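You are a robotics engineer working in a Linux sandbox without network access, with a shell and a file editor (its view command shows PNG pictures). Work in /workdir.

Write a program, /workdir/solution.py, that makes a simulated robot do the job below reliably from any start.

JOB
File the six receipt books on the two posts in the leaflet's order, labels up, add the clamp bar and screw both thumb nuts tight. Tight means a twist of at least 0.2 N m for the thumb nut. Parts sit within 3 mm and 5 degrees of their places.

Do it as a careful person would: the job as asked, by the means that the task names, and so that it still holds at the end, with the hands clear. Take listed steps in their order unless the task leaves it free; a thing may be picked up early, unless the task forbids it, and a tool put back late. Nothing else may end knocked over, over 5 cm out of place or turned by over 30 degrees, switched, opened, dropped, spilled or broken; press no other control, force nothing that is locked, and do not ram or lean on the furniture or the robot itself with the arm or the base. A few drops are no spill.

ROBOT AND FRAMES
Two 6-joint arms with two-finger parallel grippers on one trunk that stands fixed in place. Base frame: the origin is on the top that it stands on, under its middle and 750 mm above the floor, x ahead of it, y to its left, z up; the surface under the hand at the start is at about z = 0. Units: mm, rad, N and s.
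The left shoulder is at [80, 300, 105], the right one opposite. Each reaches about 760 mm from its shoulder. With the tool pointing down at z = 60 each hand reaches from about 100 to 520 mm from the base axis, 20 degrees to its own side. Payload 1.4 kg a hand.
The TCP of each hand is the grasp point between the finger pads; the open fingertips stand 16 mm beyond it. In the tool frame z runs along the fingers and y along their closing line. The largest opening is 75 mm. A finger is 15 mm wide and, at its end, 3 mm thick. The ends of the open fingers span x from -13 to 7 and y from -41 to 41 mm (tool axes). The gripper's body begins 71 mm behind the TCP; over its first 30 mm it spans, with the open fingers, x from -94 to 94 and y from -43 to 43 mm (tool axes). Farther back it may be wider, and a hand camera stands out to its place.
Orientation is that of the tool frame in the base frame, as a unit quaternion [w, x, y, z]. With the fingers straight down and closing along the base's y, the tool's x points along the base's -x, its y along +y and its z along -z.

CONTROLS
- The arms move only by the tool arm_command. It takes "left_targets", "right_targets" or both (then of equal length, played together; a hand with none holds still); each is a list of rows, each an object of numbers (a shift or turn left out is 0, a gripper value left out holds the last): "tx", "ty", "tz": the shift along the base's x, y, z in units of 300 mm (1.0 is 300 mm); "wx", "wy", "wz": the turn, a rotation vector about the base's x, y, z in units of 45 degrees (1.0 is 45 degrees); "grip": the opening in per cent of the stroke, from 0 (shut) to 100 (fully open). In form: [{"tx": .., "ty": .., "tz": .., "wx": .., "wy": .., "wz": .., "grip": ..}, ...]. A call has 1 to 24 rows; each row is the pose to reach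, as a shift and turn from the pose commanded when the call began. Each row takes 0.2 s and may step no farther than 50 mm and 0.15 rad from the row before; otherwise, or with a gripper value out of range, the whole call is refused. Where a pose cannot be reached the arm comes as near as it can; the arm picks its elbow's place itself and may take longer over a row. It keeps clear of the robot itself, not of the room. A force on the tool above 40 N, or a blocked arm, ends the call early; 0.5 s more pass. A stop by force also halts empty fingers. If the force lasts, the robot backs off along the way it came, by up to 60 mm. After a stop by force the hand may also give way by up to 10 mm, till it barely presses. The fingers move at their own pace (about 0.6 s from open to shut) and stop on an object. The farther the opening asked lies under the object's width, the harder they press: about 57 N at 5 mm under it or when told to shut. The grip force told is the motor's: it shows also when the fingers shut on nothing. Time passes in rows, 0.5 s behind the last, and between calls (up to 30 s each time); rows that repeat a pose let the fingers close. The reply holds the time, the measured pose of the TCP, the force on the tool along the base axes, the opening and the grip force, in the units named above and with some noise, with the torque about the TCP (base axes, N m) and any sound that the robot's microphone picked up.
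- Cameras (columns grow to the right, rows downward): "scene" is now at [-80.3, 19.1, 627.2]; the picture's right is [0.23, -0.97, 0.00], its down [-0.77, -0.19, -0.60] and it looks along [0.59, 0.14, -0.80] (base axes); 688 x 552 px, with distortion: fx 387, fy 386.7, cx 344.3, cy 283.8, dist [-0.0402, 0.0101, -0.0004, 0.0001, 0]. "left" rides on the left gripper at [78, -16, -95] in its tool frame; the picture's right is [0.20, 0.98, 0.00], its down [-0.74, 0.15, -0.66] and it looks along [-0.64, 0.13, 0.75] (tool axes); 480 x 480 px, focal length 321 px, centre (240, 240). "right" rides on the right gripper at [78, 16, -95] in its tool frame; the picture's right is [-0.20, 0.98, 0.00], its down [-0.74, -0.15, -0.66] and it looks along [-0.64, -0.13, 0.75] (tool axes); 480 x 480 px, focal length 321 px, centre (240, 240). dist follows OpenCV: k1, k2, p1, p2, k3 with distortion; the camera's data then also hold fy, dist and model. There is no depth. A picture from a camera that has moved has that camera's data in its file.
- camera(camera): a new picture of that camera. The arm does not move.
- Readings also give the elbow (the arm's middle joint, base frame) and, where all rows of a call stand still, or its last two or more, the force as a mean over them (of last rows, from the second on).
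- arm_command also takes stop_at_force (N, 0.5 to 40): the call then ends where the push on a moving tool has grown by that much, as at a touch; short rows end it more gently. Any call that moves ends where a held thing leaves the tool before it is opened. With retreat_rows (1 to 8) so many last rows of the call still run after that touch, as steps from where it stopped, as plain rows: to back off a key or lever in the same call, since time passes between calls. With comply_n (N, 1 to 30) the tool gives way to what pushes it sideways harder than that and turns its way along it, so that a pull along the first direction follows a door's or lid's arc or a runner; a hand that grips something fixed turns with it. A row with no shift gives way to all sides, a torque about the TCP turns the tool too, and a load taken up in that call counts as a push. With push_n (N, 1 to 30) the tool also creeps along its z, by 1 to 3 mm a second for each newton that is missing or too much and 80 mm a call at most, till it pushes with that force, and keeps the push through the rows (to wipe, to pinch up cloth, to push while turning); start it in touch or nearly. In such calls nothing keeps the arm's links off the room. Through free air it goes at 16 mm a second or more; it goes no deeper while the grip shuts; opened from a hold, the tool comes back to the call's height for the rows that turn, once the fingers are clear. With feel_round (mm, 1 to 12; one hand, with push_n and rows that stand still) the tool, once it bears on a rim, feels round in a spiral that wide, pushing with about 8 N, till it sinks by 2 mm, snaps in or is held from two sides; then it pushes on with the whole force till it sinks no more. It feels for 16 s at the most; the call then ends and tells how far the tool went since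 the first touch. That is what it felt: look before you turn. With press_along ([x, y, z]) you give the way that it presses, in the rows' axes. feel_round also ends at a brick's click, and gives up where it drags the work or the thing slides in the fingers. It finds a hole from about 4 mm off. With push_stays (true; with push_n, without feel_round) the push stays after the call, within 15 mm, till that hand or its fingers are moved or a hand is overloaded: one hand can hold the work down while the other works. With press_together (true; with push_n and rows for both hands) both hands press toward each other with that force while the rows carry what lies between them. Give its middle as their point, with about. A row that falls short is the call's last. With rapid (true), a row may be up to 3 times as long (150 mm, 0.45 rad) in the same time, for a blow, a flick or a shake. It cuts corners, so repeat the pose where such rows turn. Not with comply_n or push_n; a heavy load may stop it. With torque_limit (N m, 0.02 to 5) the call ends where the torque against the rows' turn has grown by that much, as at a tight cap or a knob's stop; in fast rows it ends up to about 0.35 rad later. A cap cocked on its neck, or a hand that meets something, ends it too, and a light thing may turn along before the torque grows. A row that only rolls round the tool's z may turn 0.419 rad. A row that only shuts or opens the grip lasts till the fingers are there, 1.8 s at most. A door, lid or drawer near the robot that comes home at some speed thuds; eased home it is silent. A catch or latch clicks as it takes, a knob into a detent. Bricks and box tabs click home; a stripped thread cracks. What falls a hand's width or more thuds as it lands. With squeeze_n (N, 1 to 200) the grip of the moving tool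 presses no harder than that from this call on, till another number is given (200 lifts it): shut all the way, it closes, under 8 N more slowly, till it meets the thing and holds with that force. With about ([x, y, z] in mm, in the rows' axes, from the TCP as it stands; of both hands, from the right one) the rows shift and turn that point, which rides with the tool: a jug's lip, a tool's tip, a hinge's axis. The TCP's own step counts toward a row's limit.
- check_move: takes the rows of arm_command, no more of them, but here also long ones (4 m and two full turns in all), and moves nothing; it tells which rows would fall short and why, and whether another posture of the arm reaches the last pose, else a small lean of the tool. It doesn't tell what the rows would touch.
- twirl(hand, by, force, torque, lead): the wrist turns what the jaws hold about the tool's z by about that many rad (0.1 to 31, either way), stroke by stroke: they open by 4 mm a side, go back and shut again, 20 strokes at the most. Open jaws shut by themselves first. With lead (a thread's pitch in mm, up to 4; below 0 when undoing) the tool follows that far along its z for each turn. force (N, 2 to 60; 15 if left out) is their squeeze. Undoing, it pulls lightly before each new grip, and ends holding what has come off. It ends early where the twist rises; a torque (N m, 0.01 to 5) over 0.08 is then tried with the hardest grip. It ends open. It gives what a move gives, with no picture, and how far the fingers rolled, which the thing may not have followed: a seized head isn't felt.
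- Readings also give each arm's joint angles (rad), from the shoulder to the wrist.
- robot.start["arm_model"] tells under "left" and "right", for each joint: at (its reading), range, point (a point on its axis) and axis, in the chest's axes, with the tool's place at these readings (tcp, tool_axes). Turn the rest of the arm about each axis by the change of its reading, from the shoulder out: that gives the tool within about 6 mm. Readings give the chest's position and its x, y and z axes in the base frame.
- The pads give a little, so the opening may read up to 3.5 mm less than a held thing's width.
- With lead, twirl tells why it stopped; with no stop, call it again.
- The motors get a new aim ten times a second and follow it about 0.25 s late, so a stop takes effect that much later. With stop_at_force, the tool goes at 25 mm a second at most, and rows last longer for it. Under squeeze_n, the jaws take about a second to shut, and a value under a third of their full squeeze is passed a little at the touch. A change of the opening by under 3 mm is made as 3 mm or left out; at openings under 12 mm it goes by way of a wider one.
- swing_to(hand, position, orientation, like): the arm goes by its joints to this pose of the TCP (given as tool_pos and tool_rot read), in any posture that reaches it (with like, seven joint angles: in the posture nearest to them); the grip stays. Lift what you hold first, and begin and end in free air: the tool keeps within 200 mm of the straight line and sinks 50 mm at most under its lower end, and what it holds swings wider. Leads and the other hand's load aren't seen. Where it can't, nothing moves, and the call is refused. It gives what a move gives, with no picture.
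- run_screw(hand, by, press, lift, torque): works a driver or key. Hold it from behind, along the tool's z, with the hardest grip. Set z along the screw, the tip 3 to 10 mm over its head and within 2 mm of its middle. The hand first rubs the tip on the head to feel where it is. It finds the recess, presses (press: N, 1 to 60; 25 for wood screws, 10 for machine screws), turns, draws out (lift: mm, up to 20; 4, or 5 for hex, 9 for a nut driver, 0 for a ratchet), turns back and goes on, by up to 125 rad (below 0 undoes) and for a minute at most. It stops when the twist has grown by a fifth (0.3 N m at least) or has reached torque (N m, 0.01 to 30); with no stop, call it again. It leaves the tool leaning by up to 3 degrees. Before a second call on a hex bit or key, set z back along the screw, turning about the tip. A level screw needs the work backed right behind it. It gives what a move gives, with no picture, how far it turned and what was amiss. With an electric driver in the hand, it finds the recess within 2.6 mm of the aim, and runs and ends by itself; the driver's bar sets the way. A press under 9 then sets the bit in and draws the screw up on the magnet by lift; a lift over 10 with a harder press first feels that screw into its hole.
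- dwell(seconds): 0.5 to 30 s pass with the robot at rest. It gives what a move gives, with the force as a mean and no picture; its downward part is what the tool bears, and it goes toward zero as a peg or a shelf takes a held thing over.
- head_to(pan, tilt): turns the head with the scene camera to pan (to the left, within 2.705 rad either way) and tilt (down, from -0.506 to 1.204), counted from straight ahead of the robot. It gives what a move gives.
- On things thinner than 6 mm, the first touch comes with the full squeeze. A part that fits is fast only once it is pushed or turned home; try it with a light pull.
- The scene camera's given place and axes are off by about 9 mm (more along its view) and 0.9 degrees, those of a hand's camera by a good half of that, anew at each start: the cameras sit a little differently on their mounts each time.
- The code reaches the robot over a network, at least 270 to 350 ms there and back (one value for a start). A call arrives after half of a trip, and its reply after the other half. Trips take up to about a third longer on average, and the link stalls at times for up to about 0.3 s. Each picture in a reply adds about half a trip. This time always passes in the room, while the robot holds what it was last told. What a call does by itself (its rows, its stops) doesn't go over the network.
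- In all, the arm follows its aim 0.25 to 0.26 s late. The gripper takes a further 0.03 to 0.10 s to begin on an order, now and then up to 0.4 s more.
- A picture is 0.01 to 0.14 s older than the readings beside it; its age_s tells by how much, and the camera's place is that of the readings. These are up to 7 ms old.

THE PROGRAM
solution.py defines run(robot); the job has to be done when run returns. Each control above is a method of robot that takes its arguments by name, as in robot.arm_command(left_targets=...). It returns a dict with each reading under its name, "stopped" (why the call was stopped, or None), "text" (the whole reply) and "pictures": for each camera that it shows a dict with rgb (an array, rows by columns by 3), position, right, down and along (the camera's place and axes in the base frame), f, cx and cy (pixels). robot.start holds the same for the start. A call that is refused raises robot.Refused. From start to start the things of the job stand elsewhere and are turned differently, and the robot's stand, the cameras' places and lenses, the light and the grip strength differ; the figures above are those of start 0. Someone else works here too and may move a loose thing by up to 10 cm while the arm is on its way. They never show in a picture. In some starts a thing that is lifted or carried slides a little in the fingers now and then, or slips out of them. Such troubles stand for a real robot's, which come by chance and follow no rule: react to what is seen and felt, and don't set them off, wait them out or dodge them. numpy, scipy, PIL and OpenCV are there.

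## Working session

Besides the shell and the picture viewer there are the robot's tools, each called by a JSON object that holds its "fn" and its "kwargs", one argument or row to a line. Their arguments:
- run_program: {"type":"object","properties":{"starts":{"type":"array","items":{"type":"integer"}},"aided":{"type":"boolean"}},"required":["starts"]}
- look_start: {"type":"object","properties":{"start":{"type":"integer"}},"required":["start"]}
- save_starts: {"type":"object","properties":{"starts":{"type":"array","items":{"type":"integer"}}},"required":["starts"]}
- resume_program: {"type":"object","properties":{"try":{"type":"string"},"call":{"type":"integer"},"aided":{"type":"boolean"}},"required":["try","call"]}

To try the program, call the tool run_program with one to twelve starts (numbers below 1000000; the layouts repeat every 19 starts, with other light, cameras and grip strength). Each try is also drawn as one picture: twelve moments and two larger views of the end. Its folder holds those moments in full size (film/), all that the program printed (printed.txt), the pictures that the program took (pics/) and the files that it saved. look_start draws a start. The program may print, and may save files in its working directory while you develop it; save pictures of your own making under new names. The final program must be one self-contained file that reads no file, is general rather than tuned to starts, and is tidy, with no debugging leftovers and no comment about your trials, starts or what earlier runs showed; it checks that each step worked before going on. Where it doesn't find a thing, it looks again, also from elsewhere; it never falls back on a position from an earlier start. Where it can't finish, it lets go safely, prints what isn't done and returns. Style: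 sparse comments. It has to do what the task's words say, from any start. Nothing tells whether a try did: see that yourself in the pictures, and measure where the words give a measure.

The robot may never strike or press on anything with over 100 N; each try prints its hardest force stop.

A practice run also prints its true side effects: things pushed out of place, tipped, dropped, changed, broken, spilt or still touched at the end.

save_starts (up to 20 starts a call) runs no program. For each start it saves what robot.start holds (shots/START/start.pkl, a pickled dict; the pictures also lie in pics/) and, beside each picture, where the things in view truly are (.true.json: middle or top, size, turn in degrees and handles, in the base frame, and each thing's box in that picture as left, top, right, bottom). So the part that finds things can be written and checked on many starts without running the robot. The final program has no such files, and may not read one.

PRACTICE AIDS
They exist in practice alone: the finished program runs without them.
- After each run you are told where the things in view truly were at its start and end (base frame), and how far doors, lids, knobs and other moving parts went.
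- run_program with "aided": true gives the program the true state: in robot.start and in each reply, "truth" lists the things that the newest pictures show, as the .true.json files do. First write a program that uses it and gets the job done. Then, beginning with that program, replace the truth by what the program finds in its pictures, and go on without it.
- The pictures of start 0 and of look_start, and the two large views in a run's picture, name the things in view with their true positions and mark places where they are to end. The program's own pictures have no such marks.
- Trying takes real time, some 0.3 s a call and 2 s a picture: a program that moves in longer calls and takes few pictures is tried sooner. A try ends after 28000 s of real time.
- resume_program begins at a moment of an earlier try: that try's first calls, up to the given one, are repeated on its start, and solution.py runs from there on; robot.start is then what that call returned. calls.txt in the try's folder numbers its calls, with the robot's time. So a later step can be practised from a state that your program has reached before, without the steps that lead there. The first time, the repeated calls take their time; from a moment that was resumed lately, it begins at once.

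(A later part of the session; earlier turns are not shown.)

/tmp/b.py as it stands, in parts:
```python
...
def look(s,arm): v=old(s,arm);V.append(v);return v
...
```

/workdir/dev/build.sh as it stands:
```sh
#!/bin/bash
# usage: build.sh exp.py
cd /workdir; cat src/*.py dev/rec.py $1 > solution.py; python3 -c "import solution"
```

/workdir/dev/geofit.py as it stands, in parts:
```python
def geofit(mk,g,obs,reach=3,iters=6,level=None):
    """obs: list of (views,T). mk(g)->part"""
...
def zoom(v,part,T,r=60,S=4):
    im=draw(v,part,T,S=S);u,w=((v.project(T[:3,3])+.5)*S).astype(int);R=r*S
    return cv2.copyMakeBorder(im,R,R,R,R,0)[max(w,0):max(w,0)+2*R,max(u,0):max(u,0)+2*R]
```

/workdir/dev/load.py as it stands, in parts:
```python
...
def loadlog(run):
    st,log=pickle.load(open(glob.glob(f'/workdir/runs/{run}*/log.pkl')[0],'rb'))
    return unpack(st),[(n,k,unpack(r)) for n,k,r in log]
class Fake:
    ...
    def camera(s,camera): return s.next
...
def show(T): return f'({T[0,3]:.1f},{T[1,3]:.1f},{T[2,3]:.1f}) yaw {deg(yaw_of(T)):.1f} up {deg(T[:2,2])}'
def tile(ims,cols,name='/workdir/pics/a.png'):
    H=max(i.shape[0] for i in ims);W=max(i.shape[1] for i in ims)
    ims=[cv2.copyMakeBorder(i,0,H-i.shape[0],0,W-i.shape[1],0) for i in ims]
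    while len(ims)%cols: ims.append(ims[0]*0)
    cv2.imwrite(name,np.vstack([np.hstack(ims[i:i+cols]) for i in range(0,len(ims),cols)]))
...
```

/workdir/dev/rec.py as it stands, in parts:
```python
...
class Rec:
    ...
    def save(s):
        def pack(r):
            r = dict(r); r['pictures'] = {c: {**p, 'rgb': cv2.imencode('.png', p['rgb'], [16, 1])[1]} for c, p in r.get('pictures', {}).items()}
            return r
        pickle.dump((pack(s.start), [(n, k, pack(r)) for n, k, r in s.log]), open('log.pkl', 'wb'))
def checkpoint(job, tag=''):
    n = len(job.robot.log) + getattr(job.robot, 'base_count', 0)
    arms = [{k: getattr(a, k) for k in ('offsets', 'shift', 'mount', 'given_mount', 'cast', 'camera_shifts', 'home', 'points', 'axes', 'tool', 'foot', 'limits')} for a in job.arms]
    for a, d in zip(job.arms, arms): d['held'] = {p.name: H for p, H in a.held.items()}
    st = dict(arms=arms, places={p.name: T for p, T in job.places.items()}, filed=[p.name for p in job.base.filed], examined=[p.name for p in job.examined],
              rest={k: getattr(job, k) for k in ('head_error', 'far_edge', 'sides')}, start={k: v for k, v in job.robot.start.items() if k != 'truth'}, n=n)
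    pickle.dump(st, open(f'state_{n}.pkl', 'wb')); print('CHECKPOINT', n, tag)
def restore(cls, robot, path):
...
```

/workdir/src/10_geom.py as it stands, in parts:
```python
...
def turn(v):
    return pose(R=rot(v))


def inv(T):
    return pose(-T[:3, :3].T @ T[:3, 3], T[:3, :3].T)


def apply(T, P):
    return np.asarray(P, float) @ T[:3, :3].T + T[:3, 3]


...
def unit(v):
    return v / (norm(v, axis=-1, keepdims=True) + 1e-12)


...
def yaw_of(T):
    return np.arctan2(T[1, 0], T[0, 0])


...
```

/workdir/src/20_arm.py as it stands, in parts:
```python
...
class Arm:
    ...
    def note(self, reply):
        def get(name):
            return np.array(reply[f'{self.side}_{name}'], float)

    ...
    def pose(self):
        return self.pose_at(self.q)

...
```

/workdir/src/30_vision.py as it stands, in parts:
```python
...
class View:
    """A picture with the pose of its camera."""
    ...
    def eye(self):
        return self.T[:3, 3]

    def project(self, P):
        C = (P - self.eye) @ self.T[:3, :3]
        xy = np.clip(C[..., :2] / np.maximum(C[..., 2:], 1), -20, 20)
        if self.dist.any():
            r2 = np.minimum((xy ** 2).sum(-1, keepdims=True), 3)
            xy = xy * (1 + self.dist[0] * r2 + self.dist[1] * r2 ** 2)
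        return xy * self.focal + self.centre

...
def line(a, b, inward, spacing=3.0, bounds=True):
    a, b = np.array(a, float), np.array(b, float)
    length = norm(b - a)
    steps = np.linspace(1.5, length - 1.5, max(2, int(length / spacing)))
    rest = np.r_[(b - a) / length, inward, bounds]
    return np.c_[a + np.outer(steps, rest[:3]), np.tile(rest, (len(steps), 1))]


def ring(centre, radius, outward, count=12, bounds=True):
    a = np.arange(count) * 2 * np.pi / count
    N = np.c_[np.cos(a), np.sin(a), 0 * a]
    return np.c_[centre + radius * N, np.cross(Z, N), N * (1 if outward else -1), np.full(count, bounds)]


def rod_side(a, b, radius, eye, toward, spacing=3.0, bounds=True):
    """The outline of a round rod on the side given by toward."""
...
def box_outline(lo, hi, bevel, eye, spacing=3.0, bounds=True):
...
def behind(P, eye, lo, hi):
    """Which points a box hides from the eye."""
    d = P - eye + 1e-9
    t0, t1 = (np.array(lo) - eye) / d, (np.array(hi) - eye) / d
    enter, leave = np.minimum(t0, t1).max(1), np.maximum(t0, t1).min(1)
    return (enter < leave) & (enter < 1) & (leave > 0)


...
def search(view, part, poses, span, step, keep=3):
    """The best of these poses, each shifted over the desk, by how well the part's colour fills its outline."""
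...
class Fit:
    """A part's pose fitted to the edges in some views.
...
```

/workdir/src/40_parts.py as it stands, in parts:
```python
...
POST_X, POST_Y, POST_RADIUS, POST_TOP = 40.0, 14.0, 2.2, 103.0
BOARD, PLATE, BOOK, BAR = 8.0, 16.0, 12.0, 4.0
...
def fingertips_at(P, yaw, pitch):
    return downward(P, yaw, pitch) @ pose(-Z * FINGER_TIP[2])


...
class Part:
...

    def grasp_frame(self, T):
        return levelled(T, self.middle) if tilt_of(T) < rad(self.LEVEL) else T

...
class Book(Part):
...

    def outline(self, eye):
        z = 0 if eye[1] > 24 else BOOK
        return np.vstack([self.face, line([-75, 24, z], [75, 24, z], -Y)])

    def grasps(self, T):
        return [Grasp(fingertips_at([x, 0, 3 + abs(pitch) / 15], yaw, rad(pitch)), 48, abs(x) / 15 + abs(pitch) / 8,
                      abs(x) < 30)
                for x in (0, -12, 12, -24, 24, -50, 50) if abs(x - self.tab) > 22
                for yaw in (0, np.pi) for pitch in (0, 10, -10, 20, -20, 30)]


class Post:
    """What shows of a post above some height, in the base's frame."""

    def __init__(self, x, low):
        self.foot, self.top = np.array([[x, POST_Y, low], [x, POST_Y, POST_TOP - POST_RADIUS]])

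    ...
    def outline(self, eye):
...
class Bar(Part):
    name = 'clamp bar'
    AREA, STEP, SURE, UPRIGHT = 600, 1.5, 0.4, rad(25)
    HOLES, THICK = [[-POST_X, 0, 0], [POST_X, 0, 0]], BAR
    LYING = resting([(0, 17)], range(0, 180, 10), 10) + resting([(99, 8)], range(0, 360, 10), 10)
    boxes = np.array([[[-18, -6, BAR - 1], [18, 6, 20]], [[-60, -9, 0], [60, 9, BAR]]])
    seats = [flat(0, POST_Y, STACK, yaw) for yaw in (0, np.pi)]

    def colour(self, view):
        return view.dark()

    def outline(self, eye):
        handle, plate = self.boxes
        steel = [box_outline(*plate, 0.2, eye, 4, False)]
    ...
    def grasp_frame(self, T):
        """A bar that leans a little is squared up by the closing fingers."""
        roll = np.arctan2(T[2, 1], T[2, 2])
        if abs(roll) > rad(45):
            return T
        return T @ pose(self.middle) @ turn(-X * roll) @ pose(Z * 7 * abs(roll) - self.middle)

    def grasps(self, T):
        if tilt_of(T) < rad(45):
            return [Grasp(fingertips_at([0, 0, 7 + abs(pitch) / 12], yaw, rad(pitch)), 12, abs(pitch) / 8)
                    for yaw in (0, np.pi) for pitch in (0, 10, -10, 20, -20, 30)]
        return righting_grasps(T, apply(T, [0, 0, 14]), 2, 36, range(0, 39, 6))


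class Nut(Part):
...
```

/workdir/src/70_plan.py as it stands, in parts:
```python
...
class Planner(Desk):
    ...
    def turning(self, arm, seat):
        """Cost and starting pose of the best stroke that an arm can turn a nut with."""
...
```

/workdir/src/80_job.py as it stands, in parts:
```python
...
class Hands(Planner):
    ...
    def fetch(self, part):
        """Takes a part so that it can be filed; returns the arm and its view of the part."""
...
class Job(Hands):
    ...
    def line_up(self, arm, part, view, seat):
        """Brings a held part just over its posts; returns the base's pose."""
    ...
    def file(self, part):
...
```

View /workdir/pics/a.png

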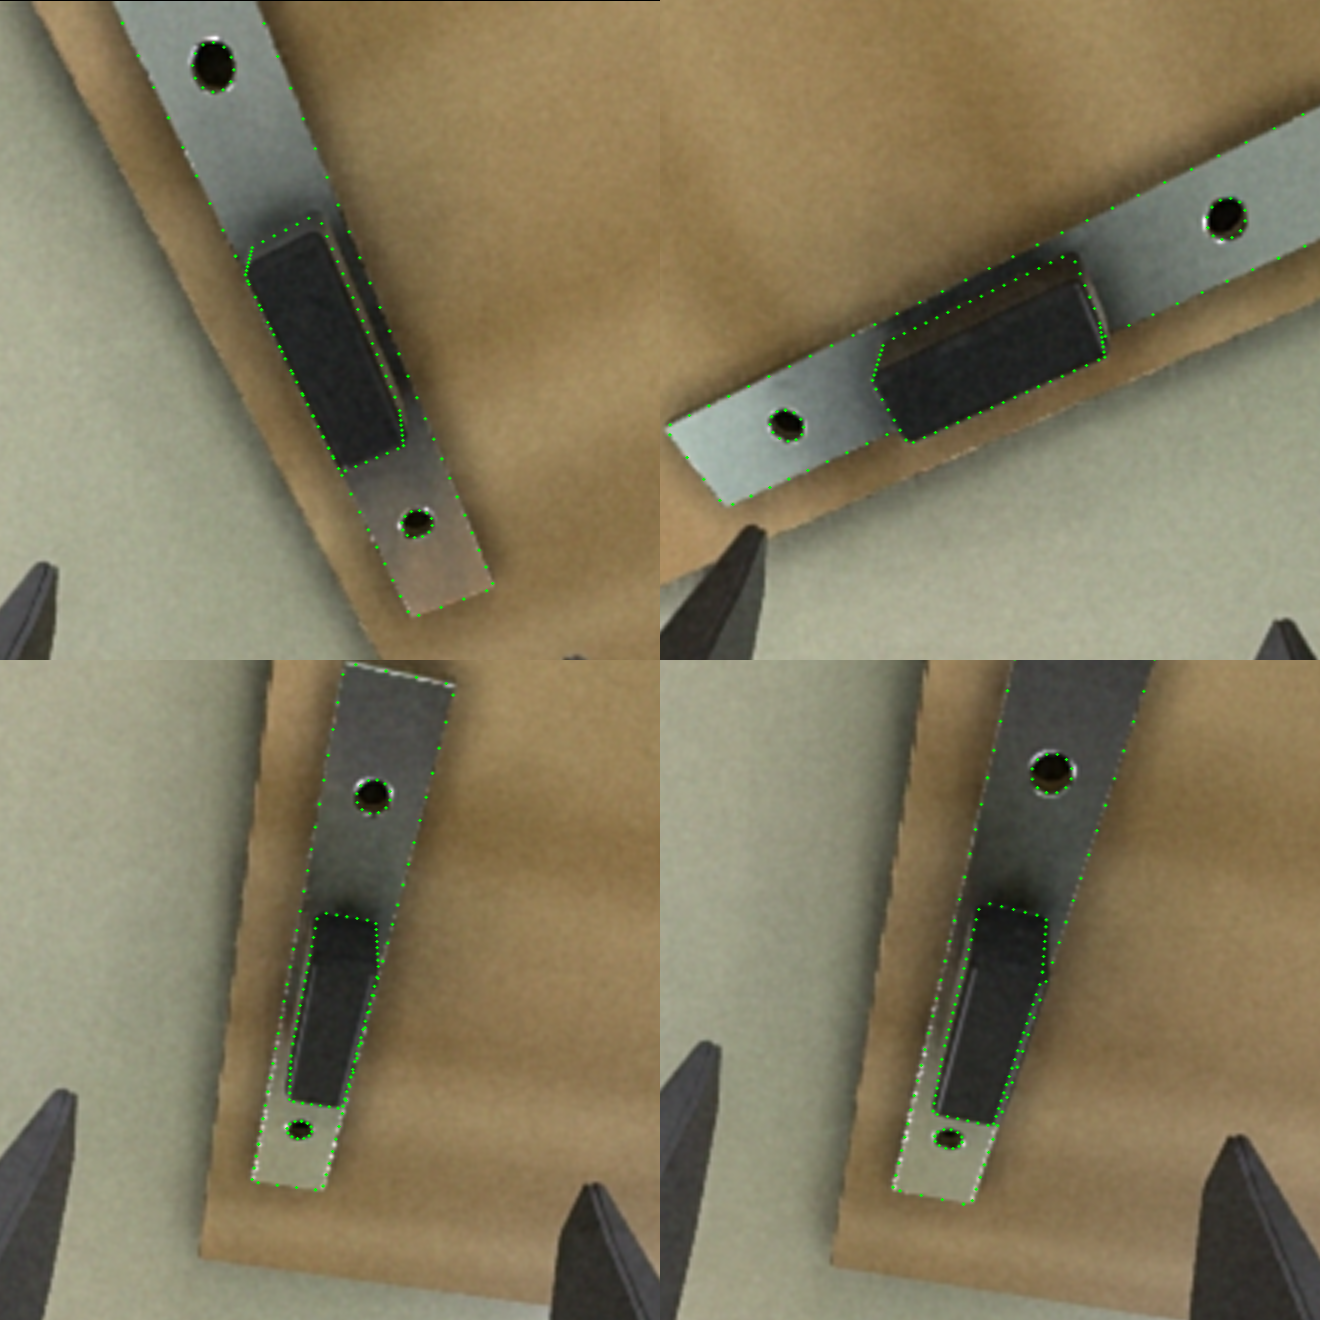

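```bash
cd /workdir && python3 - <<'E'
import re
s=open('src/40_parts.py').read()
old=s[s.index("    def outline(self, eye):\n        handle, plate = self.boxes"):s.index("    def grasp_frame(self, T):\n        \"\"\"A bar that leans")]
new='''    def outline(self, eye):
        """The plate's sides mirror the desk, so its face alone counts unless it is seen edge on."""
        handle, plate = self.boxes
        if abs(unit(eye)[2]) > 0.3:
            (x, y, _), z = plate[1], BAR * (eye[2] > 0)
            steel = [ring([end, 0, z], 2.95, True, 12, False) for end in (-POST_X, POST_X)]
            for s in (-1, 1):
                steel += [line([-x, s * y, z], [x, s * y, z], -s * Y, 4, False),
                          line([s * x, -y, z], [s * x, y, z], -s * X, 3, False)]
        else:
            steel = [box_outline(*plate, 0.2, eye, 4, False)]
        steel, black = np.vstack(steel), box_outline(*handle, 0.1, eye, 2)
        return np.vstack([steel[~behind(steel[:, :3], eye, *handle)],
                          black[~behind(black[:, :3], eye, plate[0], plate[1] - Z)]])

'''
s=s.replace(old,new)
s=s.replace("[[[-18, -6, BAR - 1], [18, 6, 20]], [[-60, -9, 0], [60, 9, BAR]]]","[[[-17.3, -5.8, BAR], [17.3, 5.8, 20]], [[-60, -9, 0], [60, 9, BAR]]]")
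s=s.replace("fingertips_at([0, 0, 7 + abs(pitch) / 12]","fingertips_at([0, 0, 8.5 + abs(pitch) / 12]")
open('src/40_parts.py','w').write(s)
E
cat > /tmp/t.py <<'E'
exec(open('/workdir/dev/load.py').read()); exec(open('/workdir/dev/geofit.py').read())
V=pickle.load(open('/tmp/barviews.pkl','rb'))
print(type(V),len(V),type(V[0]))
E
python3 /tmp/t.py; ls /tmp/*.py; cat runs/016_start28/printed.txt | tail -60
```

```text
<class 'list'> 8 <class 'dict'>
/tmp/a.py
/tmp/b.py
/tmp/exp.py
/tmp/k.py
/tmp/t.py
   at grasp [-0.8 -0.4  0.3 -0.  -0.   0.1]
   opening 17.1 34.9
FAILED clamp bar the fingers missed it
      guess [0.58 0.74] (442.6,345.2,5.2) yaw 90.5 up [ 0.2  -3.22] [ 3.7  0.4 -5.  -6.6  0.1 -2. ]
      guess [0.42 0.21] (432.0,349.1,4.6) yaw 91.0 up [56.72  1.72] [  1.2  -2.6  -1.3  -3.9 -10.8   0.2]
      guess [0.79 0.6 ] (442.3,350.4,6.3) yaw 90.4 up [ 0.24 -2.95] [-0.1 -1.3  3.  -3.4 -0.4 -0.8]
      guess [0.79 0.6 ] (442.3,350.4,6.3) yaw 90.4 up [ 0.24 -2.96] [-0.1 -1.3  3.  -3.4 -0.4 -0.8]
      guess [0.79 0.61] (442.3,350.4,6.3) yaw 90.4 up [ 0.24 -2.94] [-0.1 -1.3  3.  -3.4 -0.5 -0.8]
      guess [0.44 0.74] (452.2,347.2,21.5) yaw -90.2 up [-56.58   0.15] [-3.5  1.6 11.2  0.  -4.6 -0.1]
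clamp bar (442.3,349.8,7.8) yaw 90.0 up [-0.   -1.25] left 1.6 [-2.78  0.   23.59] [ 0.17  0.   -0.98] spot False 0.1
   refit clamp bar 0.86 126 [-1.8  3.2 -1.   0.1  3.9  0.1]
   refit clamp bar 0.83 126 [ 0.3  0.5 -0.7  0.4 -1.5 -0.2]
   at grasp [-0.3 -0.   1.1  0.1 -0.   0.1]
   opening 17.0 34.3
FAILED clamp bar the fingers missed it
      guess [0.84 0.62] (443.3,351.1,5.8) yaw 90.3 up [ 0.19 -3.21] [ 4.  -0.4 -6.7 -2.8  0.4 -0.7]
      guess [0.42 0.15] (433.1,351.2,4.3) yaw 90.1 up [56.83  0.21] [  0.7  -1.6  -0.5   4.1 -11.7   1.3]
      guess [0.43 0.69] (452.3,348.0,28.8) yaw -90.9 up [-54.89   0.14] [-3.   3.4  3.6 -1.2  1.6 -1.2]
      guess [0.85 0.61] (443.2,351.0,6.2) yaw 90.2 up [ 0.13 -2.94] [-0.3 -1.8  3.1 -3.1 -0.1 -0.8]
      guess [0.85 0.61] (443.2,351.0,6.2) yaw 90.2 up [ 0.14 -2.95] [-0.3 -1.8  3.1 -3.2 -0.1 -0.9]
      guess [0.85 0.61] (443.2,351.0,6.2) yaw 90.2 up [ 0.14 -2.94] [-0.3 -1.8  3.1 -3.2 -0.1 -0.9]
clamp bar (443.0,350.1,7.8) yaw 89.8 up [ 0.09 -1.36] left 1.6 [-2.78  0.   23.59] [ 0.17  0.   -0.98] spot False 0.1
   refit clamp bar 0.85 126 [-1.7  3.3 -1.2  0.1  3.7 -0. ]
   refit clamp bar 0.8 126 [-0.3  0.3 -0.5  0.5 -0.9 -0.3]
   at grasp [ 0.4 -0.5  1.3 -0.1 -0.1  0.1]
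   opening 17.0 34.9
FAILED clamp bar the fingers missed it
      guess [0.81 0.61] (442.6,349.6,6.1) yaw 90.3 up [ 0.28 -3.83] [-0.6 -0.5  2.9 -4.1 -0.7 -0.7]
      guess [0.44 0.65] (452.3,347.0,16.9) yaw -90.6 up [-57.23   0.55] [  1.9   0.2  -2.6  -0.5 -22.    0. ]
      guess [0.4  0.23] (432.5,350.1,3.3) yaw 89.3 up [56.87 -0.95] [ 1.8 -1.   3.   1.5  3.4  0.4]
      guess [0.32 0.65] (452.1,350.1,27.5) yaw -90.7 up [-52.62   4.32] [ -4.1  -1.2   6.6 -13.3  11.   -1. ]
      guess [0.81 0.62] (442.5,349.6,6.4) yaw 90.2 up [ 0.19 -3.62] [-0.7 -0.5  3.  -3.4 -0.4 -0.5]
      guess [0.81 0.62] (442.5,349.6,6.4) yaw 90.2 up [ 0.19 -3.59] [-0.7 -0.5  3.  -3.3 -0.4 -0.5]
      guess [0.81 0.64] (442.5,349.6,6.4) yaw 90.2 up [ 0.19 -3.61] [-0.7 -0.5  3.  -3.3 -0.4 -0.5]
clamp bar (442.2,349.3,7.9) yaw 90.0 up [-0.01 -1.96] left 1.6 [-2.78  0.   23.59] [ 0.17  0.   -0.98] spot False 0.1
   refit clamp bar 0.86 126 [-1.9  3.8 -1.  -0.6  3.9 -0. ]
   refit clamp bar 0.82 126 [-0.3  0.6 -1.3  0.7 -1.3 -0.3]
   at grasp [ 0.2 -0.2  1.1  0.1 -0.3  0.3]
   opening 17.0 35.4
FAILED clamp bar the fingers missed it
      guess [0.78 0.56] (442.6,349.6,5.2) yaw 90.3 up [ 0.19 -4.08] [-0.4 -0.4  3.7 -4.3 -2.4 -0.1]
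      guess [0.44 0.44] (431.1,349.2,9.7) yaw 88.2 up [56.31 -3.01] [ 0.6 -1.9  4.9  9.6 -5.5  2.5]
      guess [0.35 0.58] (454.0,347.6,9.1) yaw -90.1 up [-55.31   3.18] [ 0.8 -0.9 -1.5 -8.1  3.6  1.6]
      guess [0.78 0.62] (442.5,349.5,5.8) yaw 90.2 up [ 0.05 -3.46] [-1.1 -0.4  3.5 -3.8  0.1 -0.8]
      guess [0.77 0.62] (442.5,349.5,5.8) yaw 90.2 up [ 0.06 -3.47] [-1.1 -0.4  3.5 -3.8  0.1 -0.8]
      guess [0.77 0.62] (442.5,349.5,5.8) yaw 90.2 up [ 0.06 -3.47] [-1.1 -0.4  3.5 -3.8  0.1 -0.8]
      guess [0.47 0.47] (452.2,346.5,18.8) yaw -90.8 up [-57.07   0.65] [-0.8  1.1  3.1 12.8 -7.8  3. ]
clamp bar (441.9,349.3,7.6) yaw 89.8 up [ 0.07 -1.58] left 1.6 [-2.78  0.   23.59] [ 0.17  0.   -0.98] spot False 0.1
   refit clamp bar 0.86 126 [-1.7  3.4 -0.9 -0.1  3.6  0. ]
   refit clamp bar 0.81 126 [-0.2  0.7 -1.   0.7 -0.7 -0.2]
   at grasp [ 0.6 -0.3  1.5 -0.1 -0.2 -0.3]
   opening 17.0 34.0
FAILED clamp bar the fingers missed it
Traceback (most recent call last):
  File "solution.py", line 1582, in run
    job.file(part); checkpoint(job, part.name)
    ~~~~~~~~^^^^^^
  File "solution.py", line 1536, in file
    raise Failed(f'the {part.name} is not filed')
<run_path>.Failed: the clamp bar is not filed
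```

```bash
cd /workdir && cat > /tmp/exp.py <<'E'
def truth(arm, *names):
    r = arm.robot.camera(camera=arm.side)
    t = r.get('truth', [])
    t = t.get('things', t) if isinstance(t, dict) else t
    for x in t:
        if any(n in x['name'] for n in names): print('      T', {k: v for k, v in x.items() if k not in ('box', 'size')})
def run(robot):
    robot = Rec(robot)
    try:
        job = restore(Job, robot, '/workdir/runs/016_start28/state_226.pkl')
        job.file(job.bar); checkpoint(job, 'bar')
        nut = job.nuts[0]
        arm, view = job.fetch(nut); checkpoint(job, 'held')
        base = job.places[job.base]
        start = job.turning(arm, base @ nut.seats[0])[1]
        seat = nut.seats[0] @ turn(Z * (yaw_of(start @ arm.held[nut]) - yaw_of(base)))
        base = job.line_up(arm, nut, view, seat); checkpoint(job, 'nut')
        print(base.tolist(), seat.tolist())
        truth(arm, 'nut', 'base', 'bar')
    except Exception:
        traceback.print_exc(file=__import__('sys').stdout)
    finally:
        robot.save()
E
dev/build.sh /tmp/exp.py
```

```text
(no output)
```

{"fn": "resume_program", "kwargs": {
  "try": "016_start28",
  "call": 226,
  "aided": true
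}}

```text
start 28: the program ran to its end; ended at 590 s after 58 calls; force stops 0; side effects: rf nut0 is still touched; picture: runs/017_start28/film.png
truly, at the start (base frame, mm): post file base middle [318.0, 107.0, 51.0], turned -3.0 degrees; january receipt book middle [310.0, -156.0, 14.0], turned -79.0 degrees; february receipt book middle [355.0, 367.0, 14.0], turned 101.0 degrees; march receipt book middle [160.0, 254.0, 14.0], turned -88.0 degrees; april receipt book middle [226.0, -169.0, 14.0], turned -82.0 degrees; may receipt book middle [237.0, 317.0, 14.0], turned 95.0 degrees; june receipt book middle [392.0, -144.0, 14.0], turned -83.0 degrees; clamp bar middle [440.0, 350.0, 18.0], turned -90.0 degrees; thumb nut middle [445.0, -275.0, 8.0], turned 33.0 degrees; thumb nut middle [463.0, -97.0, 16.0], turned 84.0 degrees; left receipt board middle [310.0, 350.0, 4.0], turned -90.0 degrees; ballpoint pen middle [271.0, -320.0, 4.0], turned -172.0 degrees; right receipt board middle [327.0, -154.0, 4.0], turned -81.0 degrees; tape roll middle [655.0, 385.0, 24.0], turned 180.0 degrees; receipt file leaflet middle [633.0, 108.0, 133.0], turned -88.0 degrees; file cover middle [519.0, -591.0, 44.0], turned to -0.0 degrees (shut 0.0, open 178.0)
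truly, at the end (base frame, mm): post file base middle [318.0, 107.0, 51.0], turned -3.0 degrees; january receipt book middle [317.0, 105.0, 22.0], turned -3.0 degrees; february receipt book middle [318.0, 104.0, 34.0], turned -3.0 degrees; march receipt book middle [318.0, 104.0, 46.0], turned -3.0 degrees; april receipt book middle [318.0, 105.0, 58.0], turned -3.0 degrees; may receipt book middle [318.0, 104.0, 70.0], turned -3.0 degrees; june receipt book middle [318.0, 104.0, 82.0], turned -3.0 degrees; clamp bar middle [318.0, 120.0, 98.0], turned 178.0 degrees; thumb nut middle [442.0, -275.0, 37.0], turned 32.0 degrees; thumb nut middle [463.0, -97.0, 16.0], turned 84.0 degrees; ballpoint pen middle [271.0, -320.0, 4.0], turned -172.0 degrees; right receipt board middle [327.0, -154.0, 4.0], turned -81.0 degrees; left receipt board middle [310.0, 350.0, 4.0], turned -90.0 degrees; lever arch file middle [520.0, -590.0, 23.0], turned 138.0 degrees; file cover middle [519.0, -591.0, 44.0], turned to -0.0 degrees (shut 0.0, open 178.0); label packet middle [795.0, -220.0, 2.0], turned -166.0 degrees
truly, parts that move: file cover turns from 0 (shut) to 178 (open) degrees: -0 at the start, -0 to -0 on the way, -0 at the end; file cover turns from 0 (shut) to 178 (open) degrees: -0 at the start, -0 to -0 on the way, -0 at the end; file cover turns from 0 (shut) to 178 (open) degrees: -0 at the start, -0 to -0 on the way, -0 at the end
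p [-56.32   0.07] [-3.8  1.2  8.  -3.4 -0.4 -1.1]
clamp bar (442.2,349.6,9.1) yaw 90.0 up [ 0.23 -0.45] left 1.7 [-2.78  0.   25.09] [ 0.17  0.   -0.98] spot False 0.1
   refit clamp bar 0.85 154 [-1.6  3.5 -1.9  0.7  2.6  0.2]
   refit clamp bar 0.83 154 [ 0.1  0.2 -0.6  0.1 -0.9 -0.1]
   at grasp [ 1.2 -0.4  1.6 -0.  -0.6 -0.1]
   opening 12.5 36.8
   hold 0.77 70 [ 0.5  0.3 -2.2  2.5 -0.3 -0.2] 12.5 36.4
   shift [16.06 25.34  0.  ]
   hold 0.71 69 [ 1.  -0.5 -1.6  0.8  1.3 -0.6] 12.5 36.6
   base 0.83 38 [-1.9 -0.   2.3 -0.3  0.5 -0.1] [0.67 0.35 0.64]
   above [ -0.3   0.1 106.9  -0.1   0.2   0.2]
   in [ 0.2  0.1 96.3 -0.2 -0.  -0.1] [ 0.5  0.1 -0.8]
   hold 0.76 71 [-0.7  0.5  1.5 -1.  -1.2  0.5] 12.5 36.3
   through [ 1.   0.3 88.4  0.9 -1.3 -0.4] [ 0.8  0.1 -0.4] [(0.92, 11), (0.17, 3)]
   down 86.0 [ 1.2  0.7 86.7  0.8 -1.  -0.1] [ 1.7 -0.5  1.6]
   seated 0.68 [ 0.3  0.8 -1.9 -1.9 -0.5  0.1]
CHECKPOINT 253 bar
      guess [0.74 0.72] (449.7,-274.3,-0.7) yaw -56.8 up [-17.    -8.72] [-3.1 -3.7  0.  -9.5  7.9 -2.2]
      guess [0.54 0.23] (446.6,-279.6,12.4) yaw 165.8 up [ 8.78 28.55] [-0.7 -1.5 -3.6  0.6 -2.1  1.5]
      guess [0.53 0.49] (442.4,-275.3,14.2) yaw 89.7 up [29.88  0.96] [-2.6 -4.3 -1.9 -5.4 -8.1 -4.3]
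      guess [0.73 0.76] (447.8,-272.9,2.4) yaw 12.4 up [-13.25 -16.12] [ -5.3  -3.    1.1 -15.4  13.5   7.9]
      guess [0.22 0.52] (445.1,-273.3,16.3) yaw 7.1 up [  8.16 -24.46] [ 1.4 -3.  -5.3 -5.5  3.8 -5.2]
first thumb nut (445.2,-274.4,2.9) yaw 17.7 up [-5.92 -9.42] right 7.8 [-0.   -0.   21.25] [-0. -0. -1.] spot [140.    -0.    21.25] 0.8
   refit first thumb nut 0.8 52 [ -0.8   0.    4.3  13.9 -13.6  -1.8]
   refit first thumb nut 0.58 65 [-1.5 -2.4 -5.8 -3.2  2.  -0.9]
   at grasp [ 0.2 -0.2 -0.5  0.1  0.1  0.1]
   opening 22.7 39.5
   hold 0.9 39 [ 2.7  1.4 -0.6 -3.5 27.3  0.5] 22.7 40.0
Traceback (most recent call last):
  File "solution.py", line 1595, in run
    arm, view = job.fetch(nut); checkpoint(job, 'held')
                ~~~~~~~~~^^^^^
  File "solution.py", line 1402, in fetch
    self.lay_down(plan.arm, part, plan.spot)
    ~~~~~~~~~~~~~^^^^^^^^^^^^^^^^^^^^^^^^^^^
  File "solution.py", line 1381, in lay_down
    self.travel(arm, arm.reach(raised(tool, 35)))
    ~~~~~~~~~~~^^^^^^^^^^^^^^^^^^^^^^^^^^^^^^^^^^
  File "solution.py", line 977, in travel
    self.go(arm, goal, opening)
    ~~~~~~~^^^^^^^^^^^^^^^^^^^^
  File "solution.py", line 1005, in go
    raise Failed('no clear way')
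<run_path>.Failed: no clear way
```

```bash
cd /workdir && cat > /tmp/t.py <<'E'
exec(open('/workdir/dev/load.py').read()); exec(open('/workdir/dev/geofit.py').read())
st,log=loadlog('017_start28')
ims=[]
for i,(n,k,r) in enumerate(log):
    if n=='camera': print(i,k, [ (t['name'],t['centre'],t['tilt']) for t in r['truth'] if 'nut' in t['name']] if 'truth' in r else None)
E
python3 /tmp/t.py; ls runs/017_start28/pics | tail -20
```

```text
2 {'camera': 'left'} [('thumb nut', [445.0, -275.0, 8.0], 0), ('thumb nut', [463.0, -97.0, 16.0], 0)]
4 {'camera': 'left'} [('thumb nut', [445.0, -275.0, 8.0], 0), ('thumb nut', [463.0, -97.0, 16.0], 0)]
6 {'camera': 'left'} [('thumb nut', [445.0, -275.0, 8.0], 0), ('thumb nut', [463.0, -97.0, 16.0], 0)]
8 {'camera': 'left'} [('thumb nut', [445.0, -275.0, 8.0], 0), ('thumb nut', [463.0, -97.0, 16.0], 0)]
15 {'camera': 'left'} [('thumb nut', [445.0, -275.0, 8.0], 0), ('thumb nut', [463.0, -97.0, 16.0], 0)]
18 {'camera': 'left'} [('thumb nut', [445.0, -275.0, 8.0], 0), ('thumb nut', [463.0, -97.0, 16.0], 0)]
22 {'camera': 'left'} [('thumb nut', [445.0, -275.0, 8.0], 0), ('thumb nut', [463.0, -97.0, 16.0], 0)]
26 {'camera': 'left'} [('thumb nut', [445.0, -275.0, 8.0], 0), ('thumb nut', [463.0, -97.0, 16.0], 0)]
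29 {'camera': 'right'} [('thumb nut', [445.0, -275.0, 8.0], 0), ('thumb nut', [463.0, -97.0, 16.0], 0)]
31 {'camera': 'right'} [('thumb nut', [445.0, -275.0, 8.0], 0), ('thumb nut', [463.0, -97.0, 16.0], 0)]
33 {'camera': 'scene'} [('thumb nut', [445.0, -275.0, 8.0], 0), ('thumb nut', [463.0, -97.0, 16.0], 0)]
36 {'camera': 'right'} [('thumb nut', [445.0, -275.0, 8.0], 0), ('thumb nut', [463.0, -97.0, 16.0], 0)]
38 {'camera': 'right'} [('thumb nut', [445.0, -275.0, 8.0], 0), ('thumb nut', [463.0, -97.0, 16.0], 0)]
45 {'camera': 'right'} [('thumb nut', [442.0, -275.0, 37.0], 0), ('thumb nut', [463.0, -97.0, 16.0], 0)]
283_left.json
283_left.png
287_left.json
287_left.png
291_left.json
291_left.png
295_left.json
295_left.png
299_right.json
299_right.png
301_right.json
301_right.png
303_scene.json
303_scene.png
306_right.json
306_right.png
308_right.json
308_right.png
315_right.json
315_right.png
```

```bash
cd /workdir && cat > /tmp/t.py <<'E'
exec(open('/workdir/dev/load.py').read())
ims=[]
for n in (299,301,306,308,315):
    im=cv2.imread(f'runs/017_start28/pics/{n}_right.png')
    h=cv2.cvtColor(im,cv2.COLOR_BGR2HSV); m=((abs(h[...,0].astype(int)-22)<8)&(h[...,1]>160)).astype(np.uint8)
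    _,l,s,c=cv2.connectedComponentsWithStats(m); k=1+s[1:,4].argmax(); u,v=c[k].astype(int)
    p=cv2.copyMakeBorder(im,60,60,60,60,0)[v:v+120,u:u+120]
    ims.append(cv2.resize(p,None,fx=4,fy=4,interpolation=cv2.INTER_CUBIC))
ims.append(cv2.imread('runs/017_start28/pics/295_left.png'))
tile(ims,3)
E
python3 /tmp/t.py
```

```text
(no output)
```

View /workdir/pics/a.png

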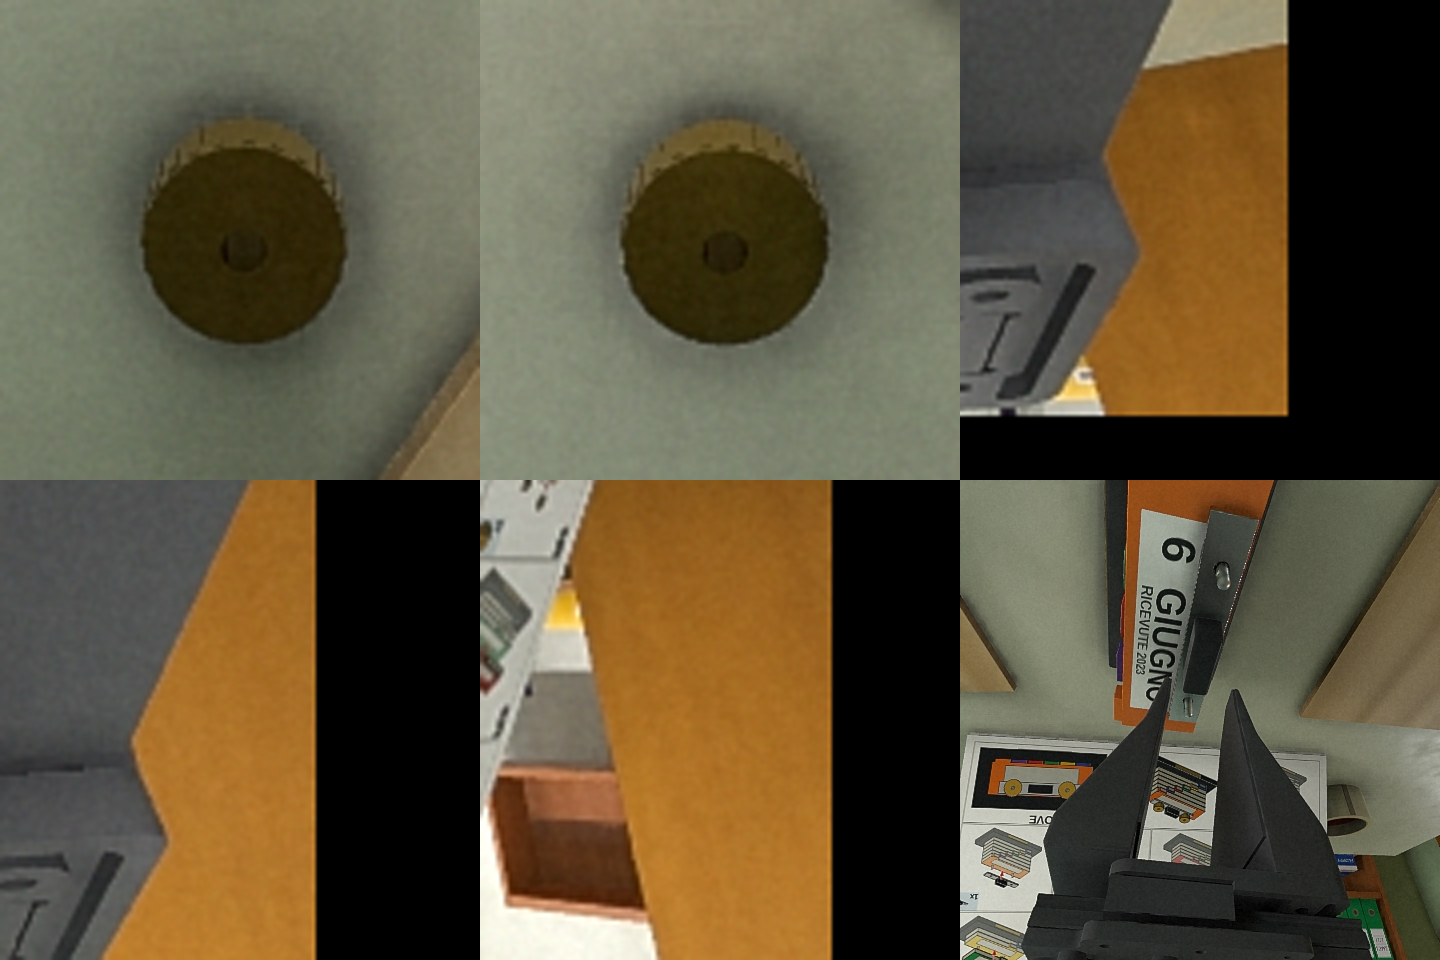

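```bash
cd /workdir && cat > /tmp/t.py <<'E'
exec(open('/workdir/dev/load.py').read()); exec(open('/workdir/dev/geofit.py').read())
exec(open('/workdir/dev/rec.py').read())
st,log=loadlog('017_start28')
class R0:
    def __init__(s,st): s.start=st
    def dwell(s,seconds): return s.start0
    def camera(s,camera): return s.next
rb=R0(st); rb.start0=st
job=restore(Job,rb,'/workdir/runs/017_start28/state_253.pkl')
V=[]
for i,(n,k,r) in enumerate(log):
    if n=='camera' and k['camera']!='scene':
        rb.next=r; a=job.arms[k['camera']=='right']; v=job.look(a); v.tool=a.pose; v.i=i; V.append(v)
    elif 'left_tool_pos' in r:
        for a in job.arms: a.note(r)
V=[v for v in V if v.i>=29]
pickle.dump([v.__dict__ for v in V],open('/tmp/nutviews17.pkl','wb'))
nut=job.nuts[0];ims=[]
for v in V:
    T=pose([445,-275,0.5]) if v.i<40 else pose([442,-275,29.5])
    u,w=(v.project(apply(T,nut.middle))).astype(int)
    im=np.clip(v.image*1.3,0,255).astype(np.uint8)[...,::-1]
    ims.append(cv2.resize(cv2.copyMakeBorder(im,60,60,60,60,0)[w:w+120,u:u+120],None,fx=4,fy=4,interpolation=cv2.INTER_CUBIC))
    print(v.i,apply(inv(T),v.eye),u,w)
tile(ims,3)
E
python3 /tmp/t.py
```

```text
29 [-54.13 -38.23 173.24] 234 127
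31 [-44.02  48.8  167.59] 248 134
36 [-81.88 -91.   175.78] 233 149
38 [-110.31 -107.52  100.29] 227 172
45 [-98.93 -93.86  79.48] 230 216
```

View /workdir/pics/a.png

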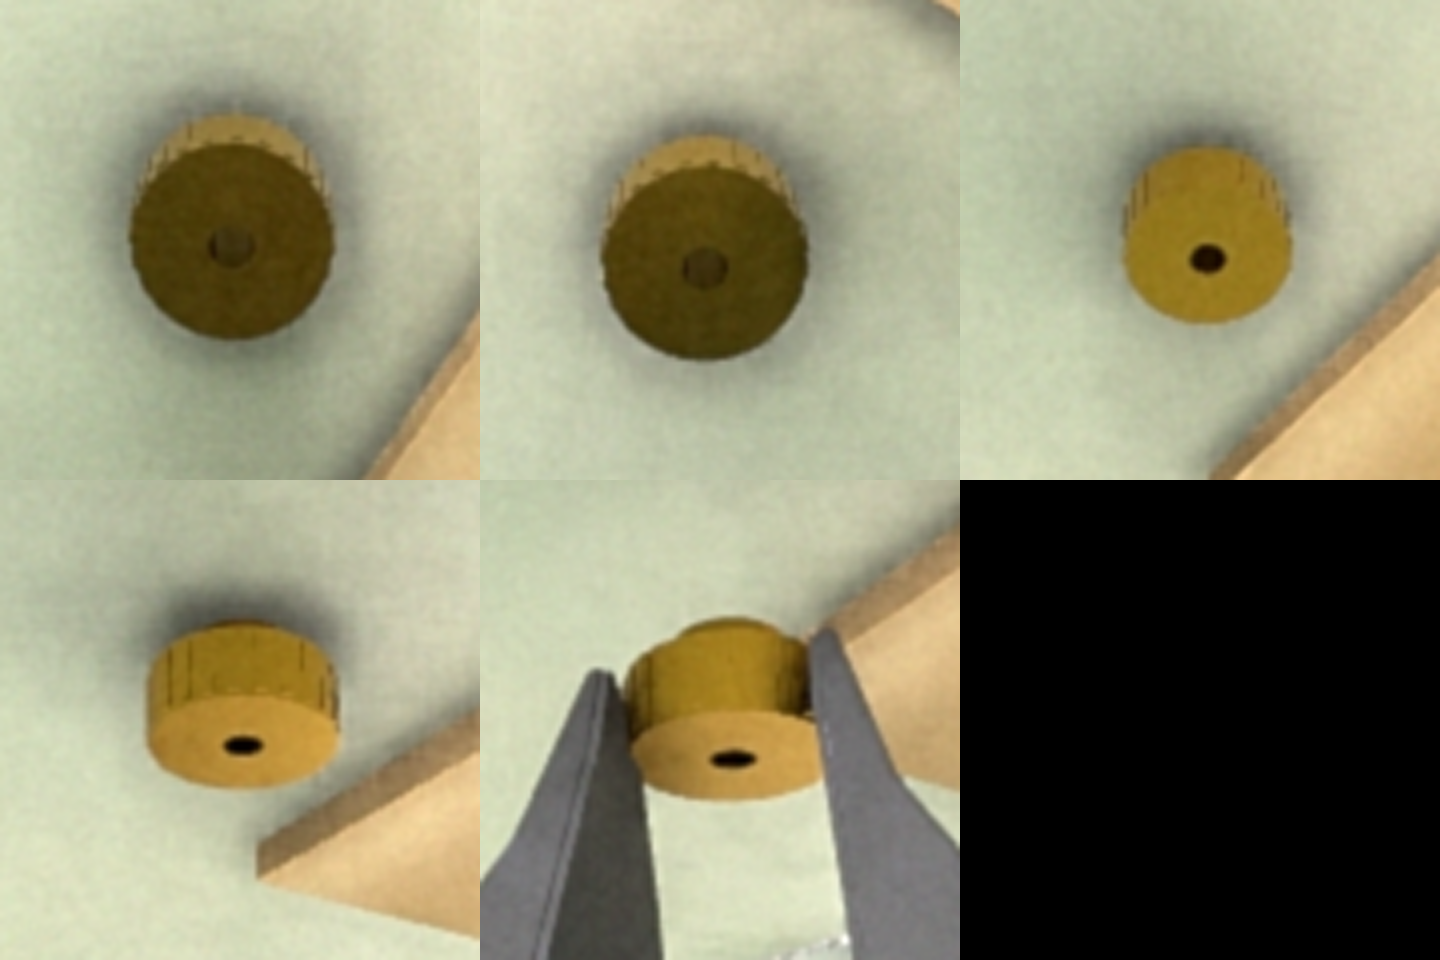

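```bash
cd /workdir && cat > /tmp/t.py <<'E'
exec(open('/workdir/dev/load.py').read()); exec(open('/workdir/dev/geofit.py').read())
V=[]
for d in pickle.load(open('/tmp/nutviews17.pkl','rb')):
    v=View.__new__(View); v.__dict__.update(d); v.maps={}; v.solids={}; V.append(v)
nut=Nut('a',0); ims=[]
for v in V:
    T=pose([445,-275,0.5]) if v.i<40 else pose([442,-275,29.5])
    T=search(v,nut,[T],12,1)[0][1]
    f=Fit([v],nut,T,(5,3,2,2),sigma=(20,20,6,.5,.5,1))
    print(v.i,round(f.score,2),f.count,show(f.T))
    ims.append(zoom(v,nut,f.T,40,6))
tile(ims,3)
E
python3 /tmp/t.py
```

```text
29 0.74 64 (443.8,-277.6,2.9) yaw -0.0 up [0.08 0.05]
31 0.76 64 (443.1,-276.7,2.4) yaw 0.0 up [ 0.07 -0.06]
36 0.83 65 (442.8,-276.3,2.9) yaw 0.0 up [0.03 0.02]
38 0.95 69 (442.0,-278.2,1.7) yaw -0.0 up [0.23 0.13]
45 0.84 39 (438.7,-277.1,31.4) yaw -0.0 up [0.37 0.43]
```

View /workdir/pics/a.png

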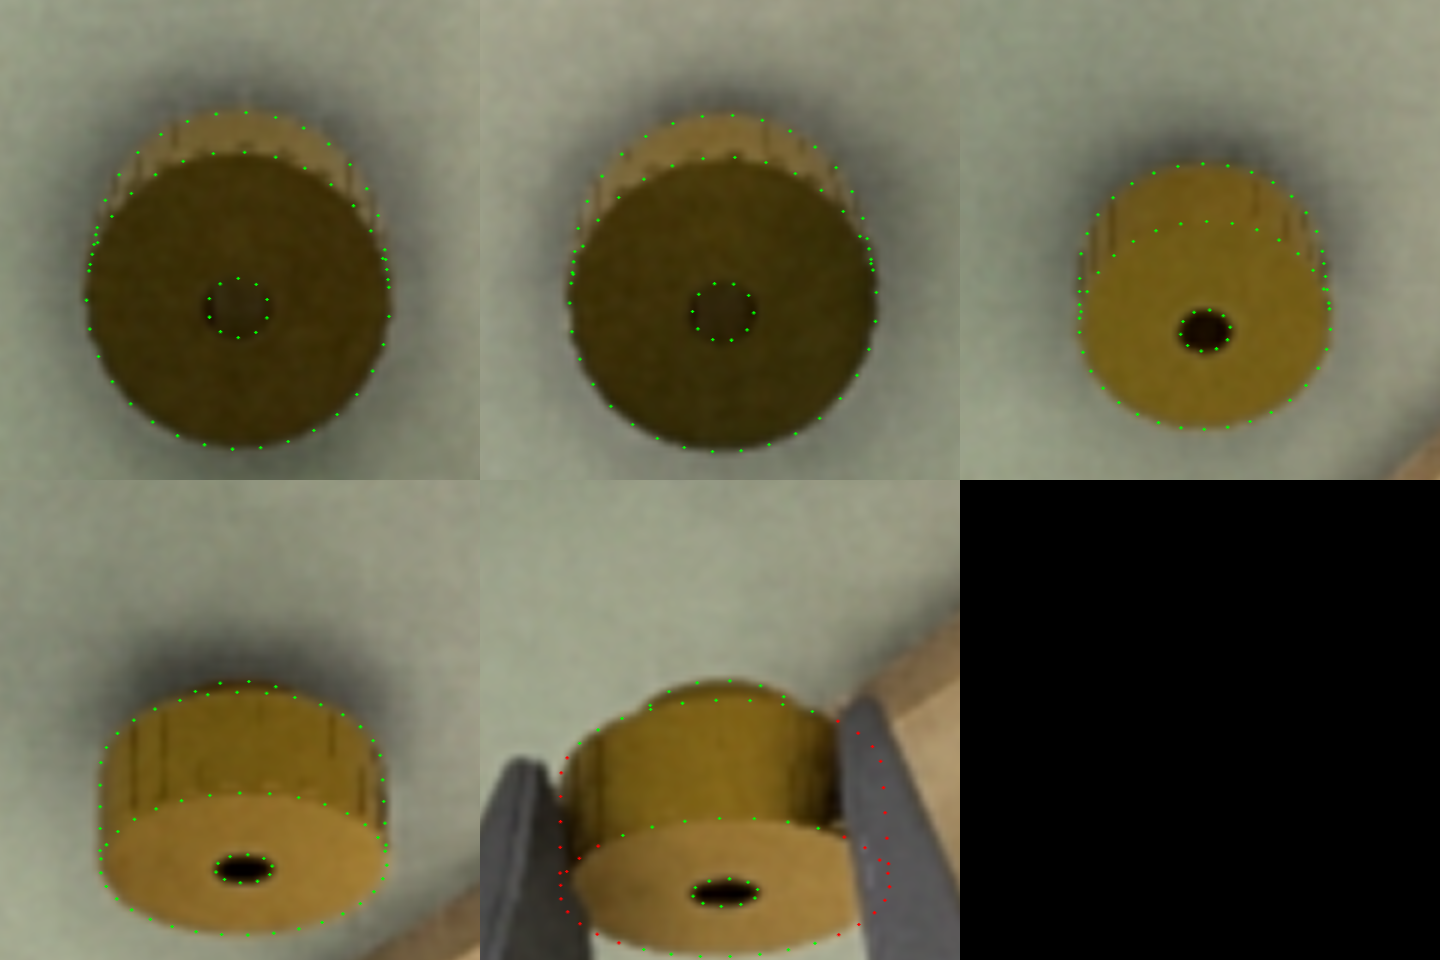

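```bash
cd /workdir && cat > /tmp/t.py <<'E'
exec(open('/workdir/dev/load.py').read()); exec(open('/workdir/dev/geofit.py').read())
V=[]
for d in pickle.load(open('/tmp/nutviews17.pkl','rb')):
    v=View.__new__(View); v.__dict__.update(d); v.maps={}; v.solids={}; V.append(v)
nut=Nut('a',0); obs=[]
for v in V:
    T=pose([445,-275,0.5]) if v.i<40 else pose([442,-275,29.5])
    T=search(v,nut,[T],12,1)[0][1]
    f=Fit([v],nut,T,(5,3,2,2),sigma=(20,20,6,.5,.5,1)); obs.append(([v],f.T))
class N(Nut):
    def __init__(s,g): s.g=g
    def outline(self, eye):
        R,C,rh,rc,z0=self.g; H=15
        edges, side = [], np.cross(Z, eye)
        for z, radius, facing,n in ((H, R, eye[2] > H,48),(C, R, eye[2] < C,48), (z0, rc, eye[2] < 0,24)):
            E = ring([0, 0, z], radius, False, n)
            wall = ((E[:, :3] - eye) * E[:, 6:9]).sum(1) > 0
            E[:, 9] = (wall != facing) & (n>30)
            if n<30 and not facing:
                wall &= norm((E[:, :3] + (eye - E[:, :3]) * C / max(eye[2], 1))[:, :2], axis=1) > 13
            edges.append(E[wall | facing])
        edges.append(ring([0, 0, H], rh, True, 12, False))
        edges += [rod_side(Z * C, Z * H, R, eye, s * side, 2) for s in (-1, 1)]
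        return np.vstack(edges)
# radius is the scale: keep it
g,o=geofit(lambda g:N([12.5,*g]),[5.5,2.5,6.5,0],obs,2,5)
for vs,T in o: print(show(T), Fit(vs,N([12.5,*g]),T,(2,2)).score)
tile([zoom(vs[0],N([12.5,*g]),T,40,6) for vs,T in o],3)
E
python3 /tmp/t.py; for r in runs/010*; do echo $r; grep -a "nut" $r/printed.txt | head -8; done
```

```text
[5.35 2.57 6.37 0.2 ] 0.13489504824562626
[5.42 2.61 6.64 0.9 ] 0.12523567645558242
[5.46 2.61 6.8  1.15] 0.129888909322118
[5.45 2.61 7.05 1.29] 0.12917785265154116
[5.46 2.61 7.05 1.29] 0.1347210384008847
(443.6,-277.7,3.0) yaw 1.9 up [0.67 0.35] 0.7095343
(442.8,-276.5,2.8) yaw -1.6 up [ 1.07 -0.52] 0.7514387
(442.9,-276.3,2.9) yaw -6.4 up [-0.01  0.16] 0.77979654
(441.6,-278.5,1.9) yaw -5.2 up [0.59 0.35] 0.9405564
(435.6,-280.2,33.3) yaw -4.8 up [0.93 2.04] 0.8856384
runs/010_start23
runs/010_start25
runs/010_start26
runs/010_start30
runs/010_start35
runs/010_start36
```

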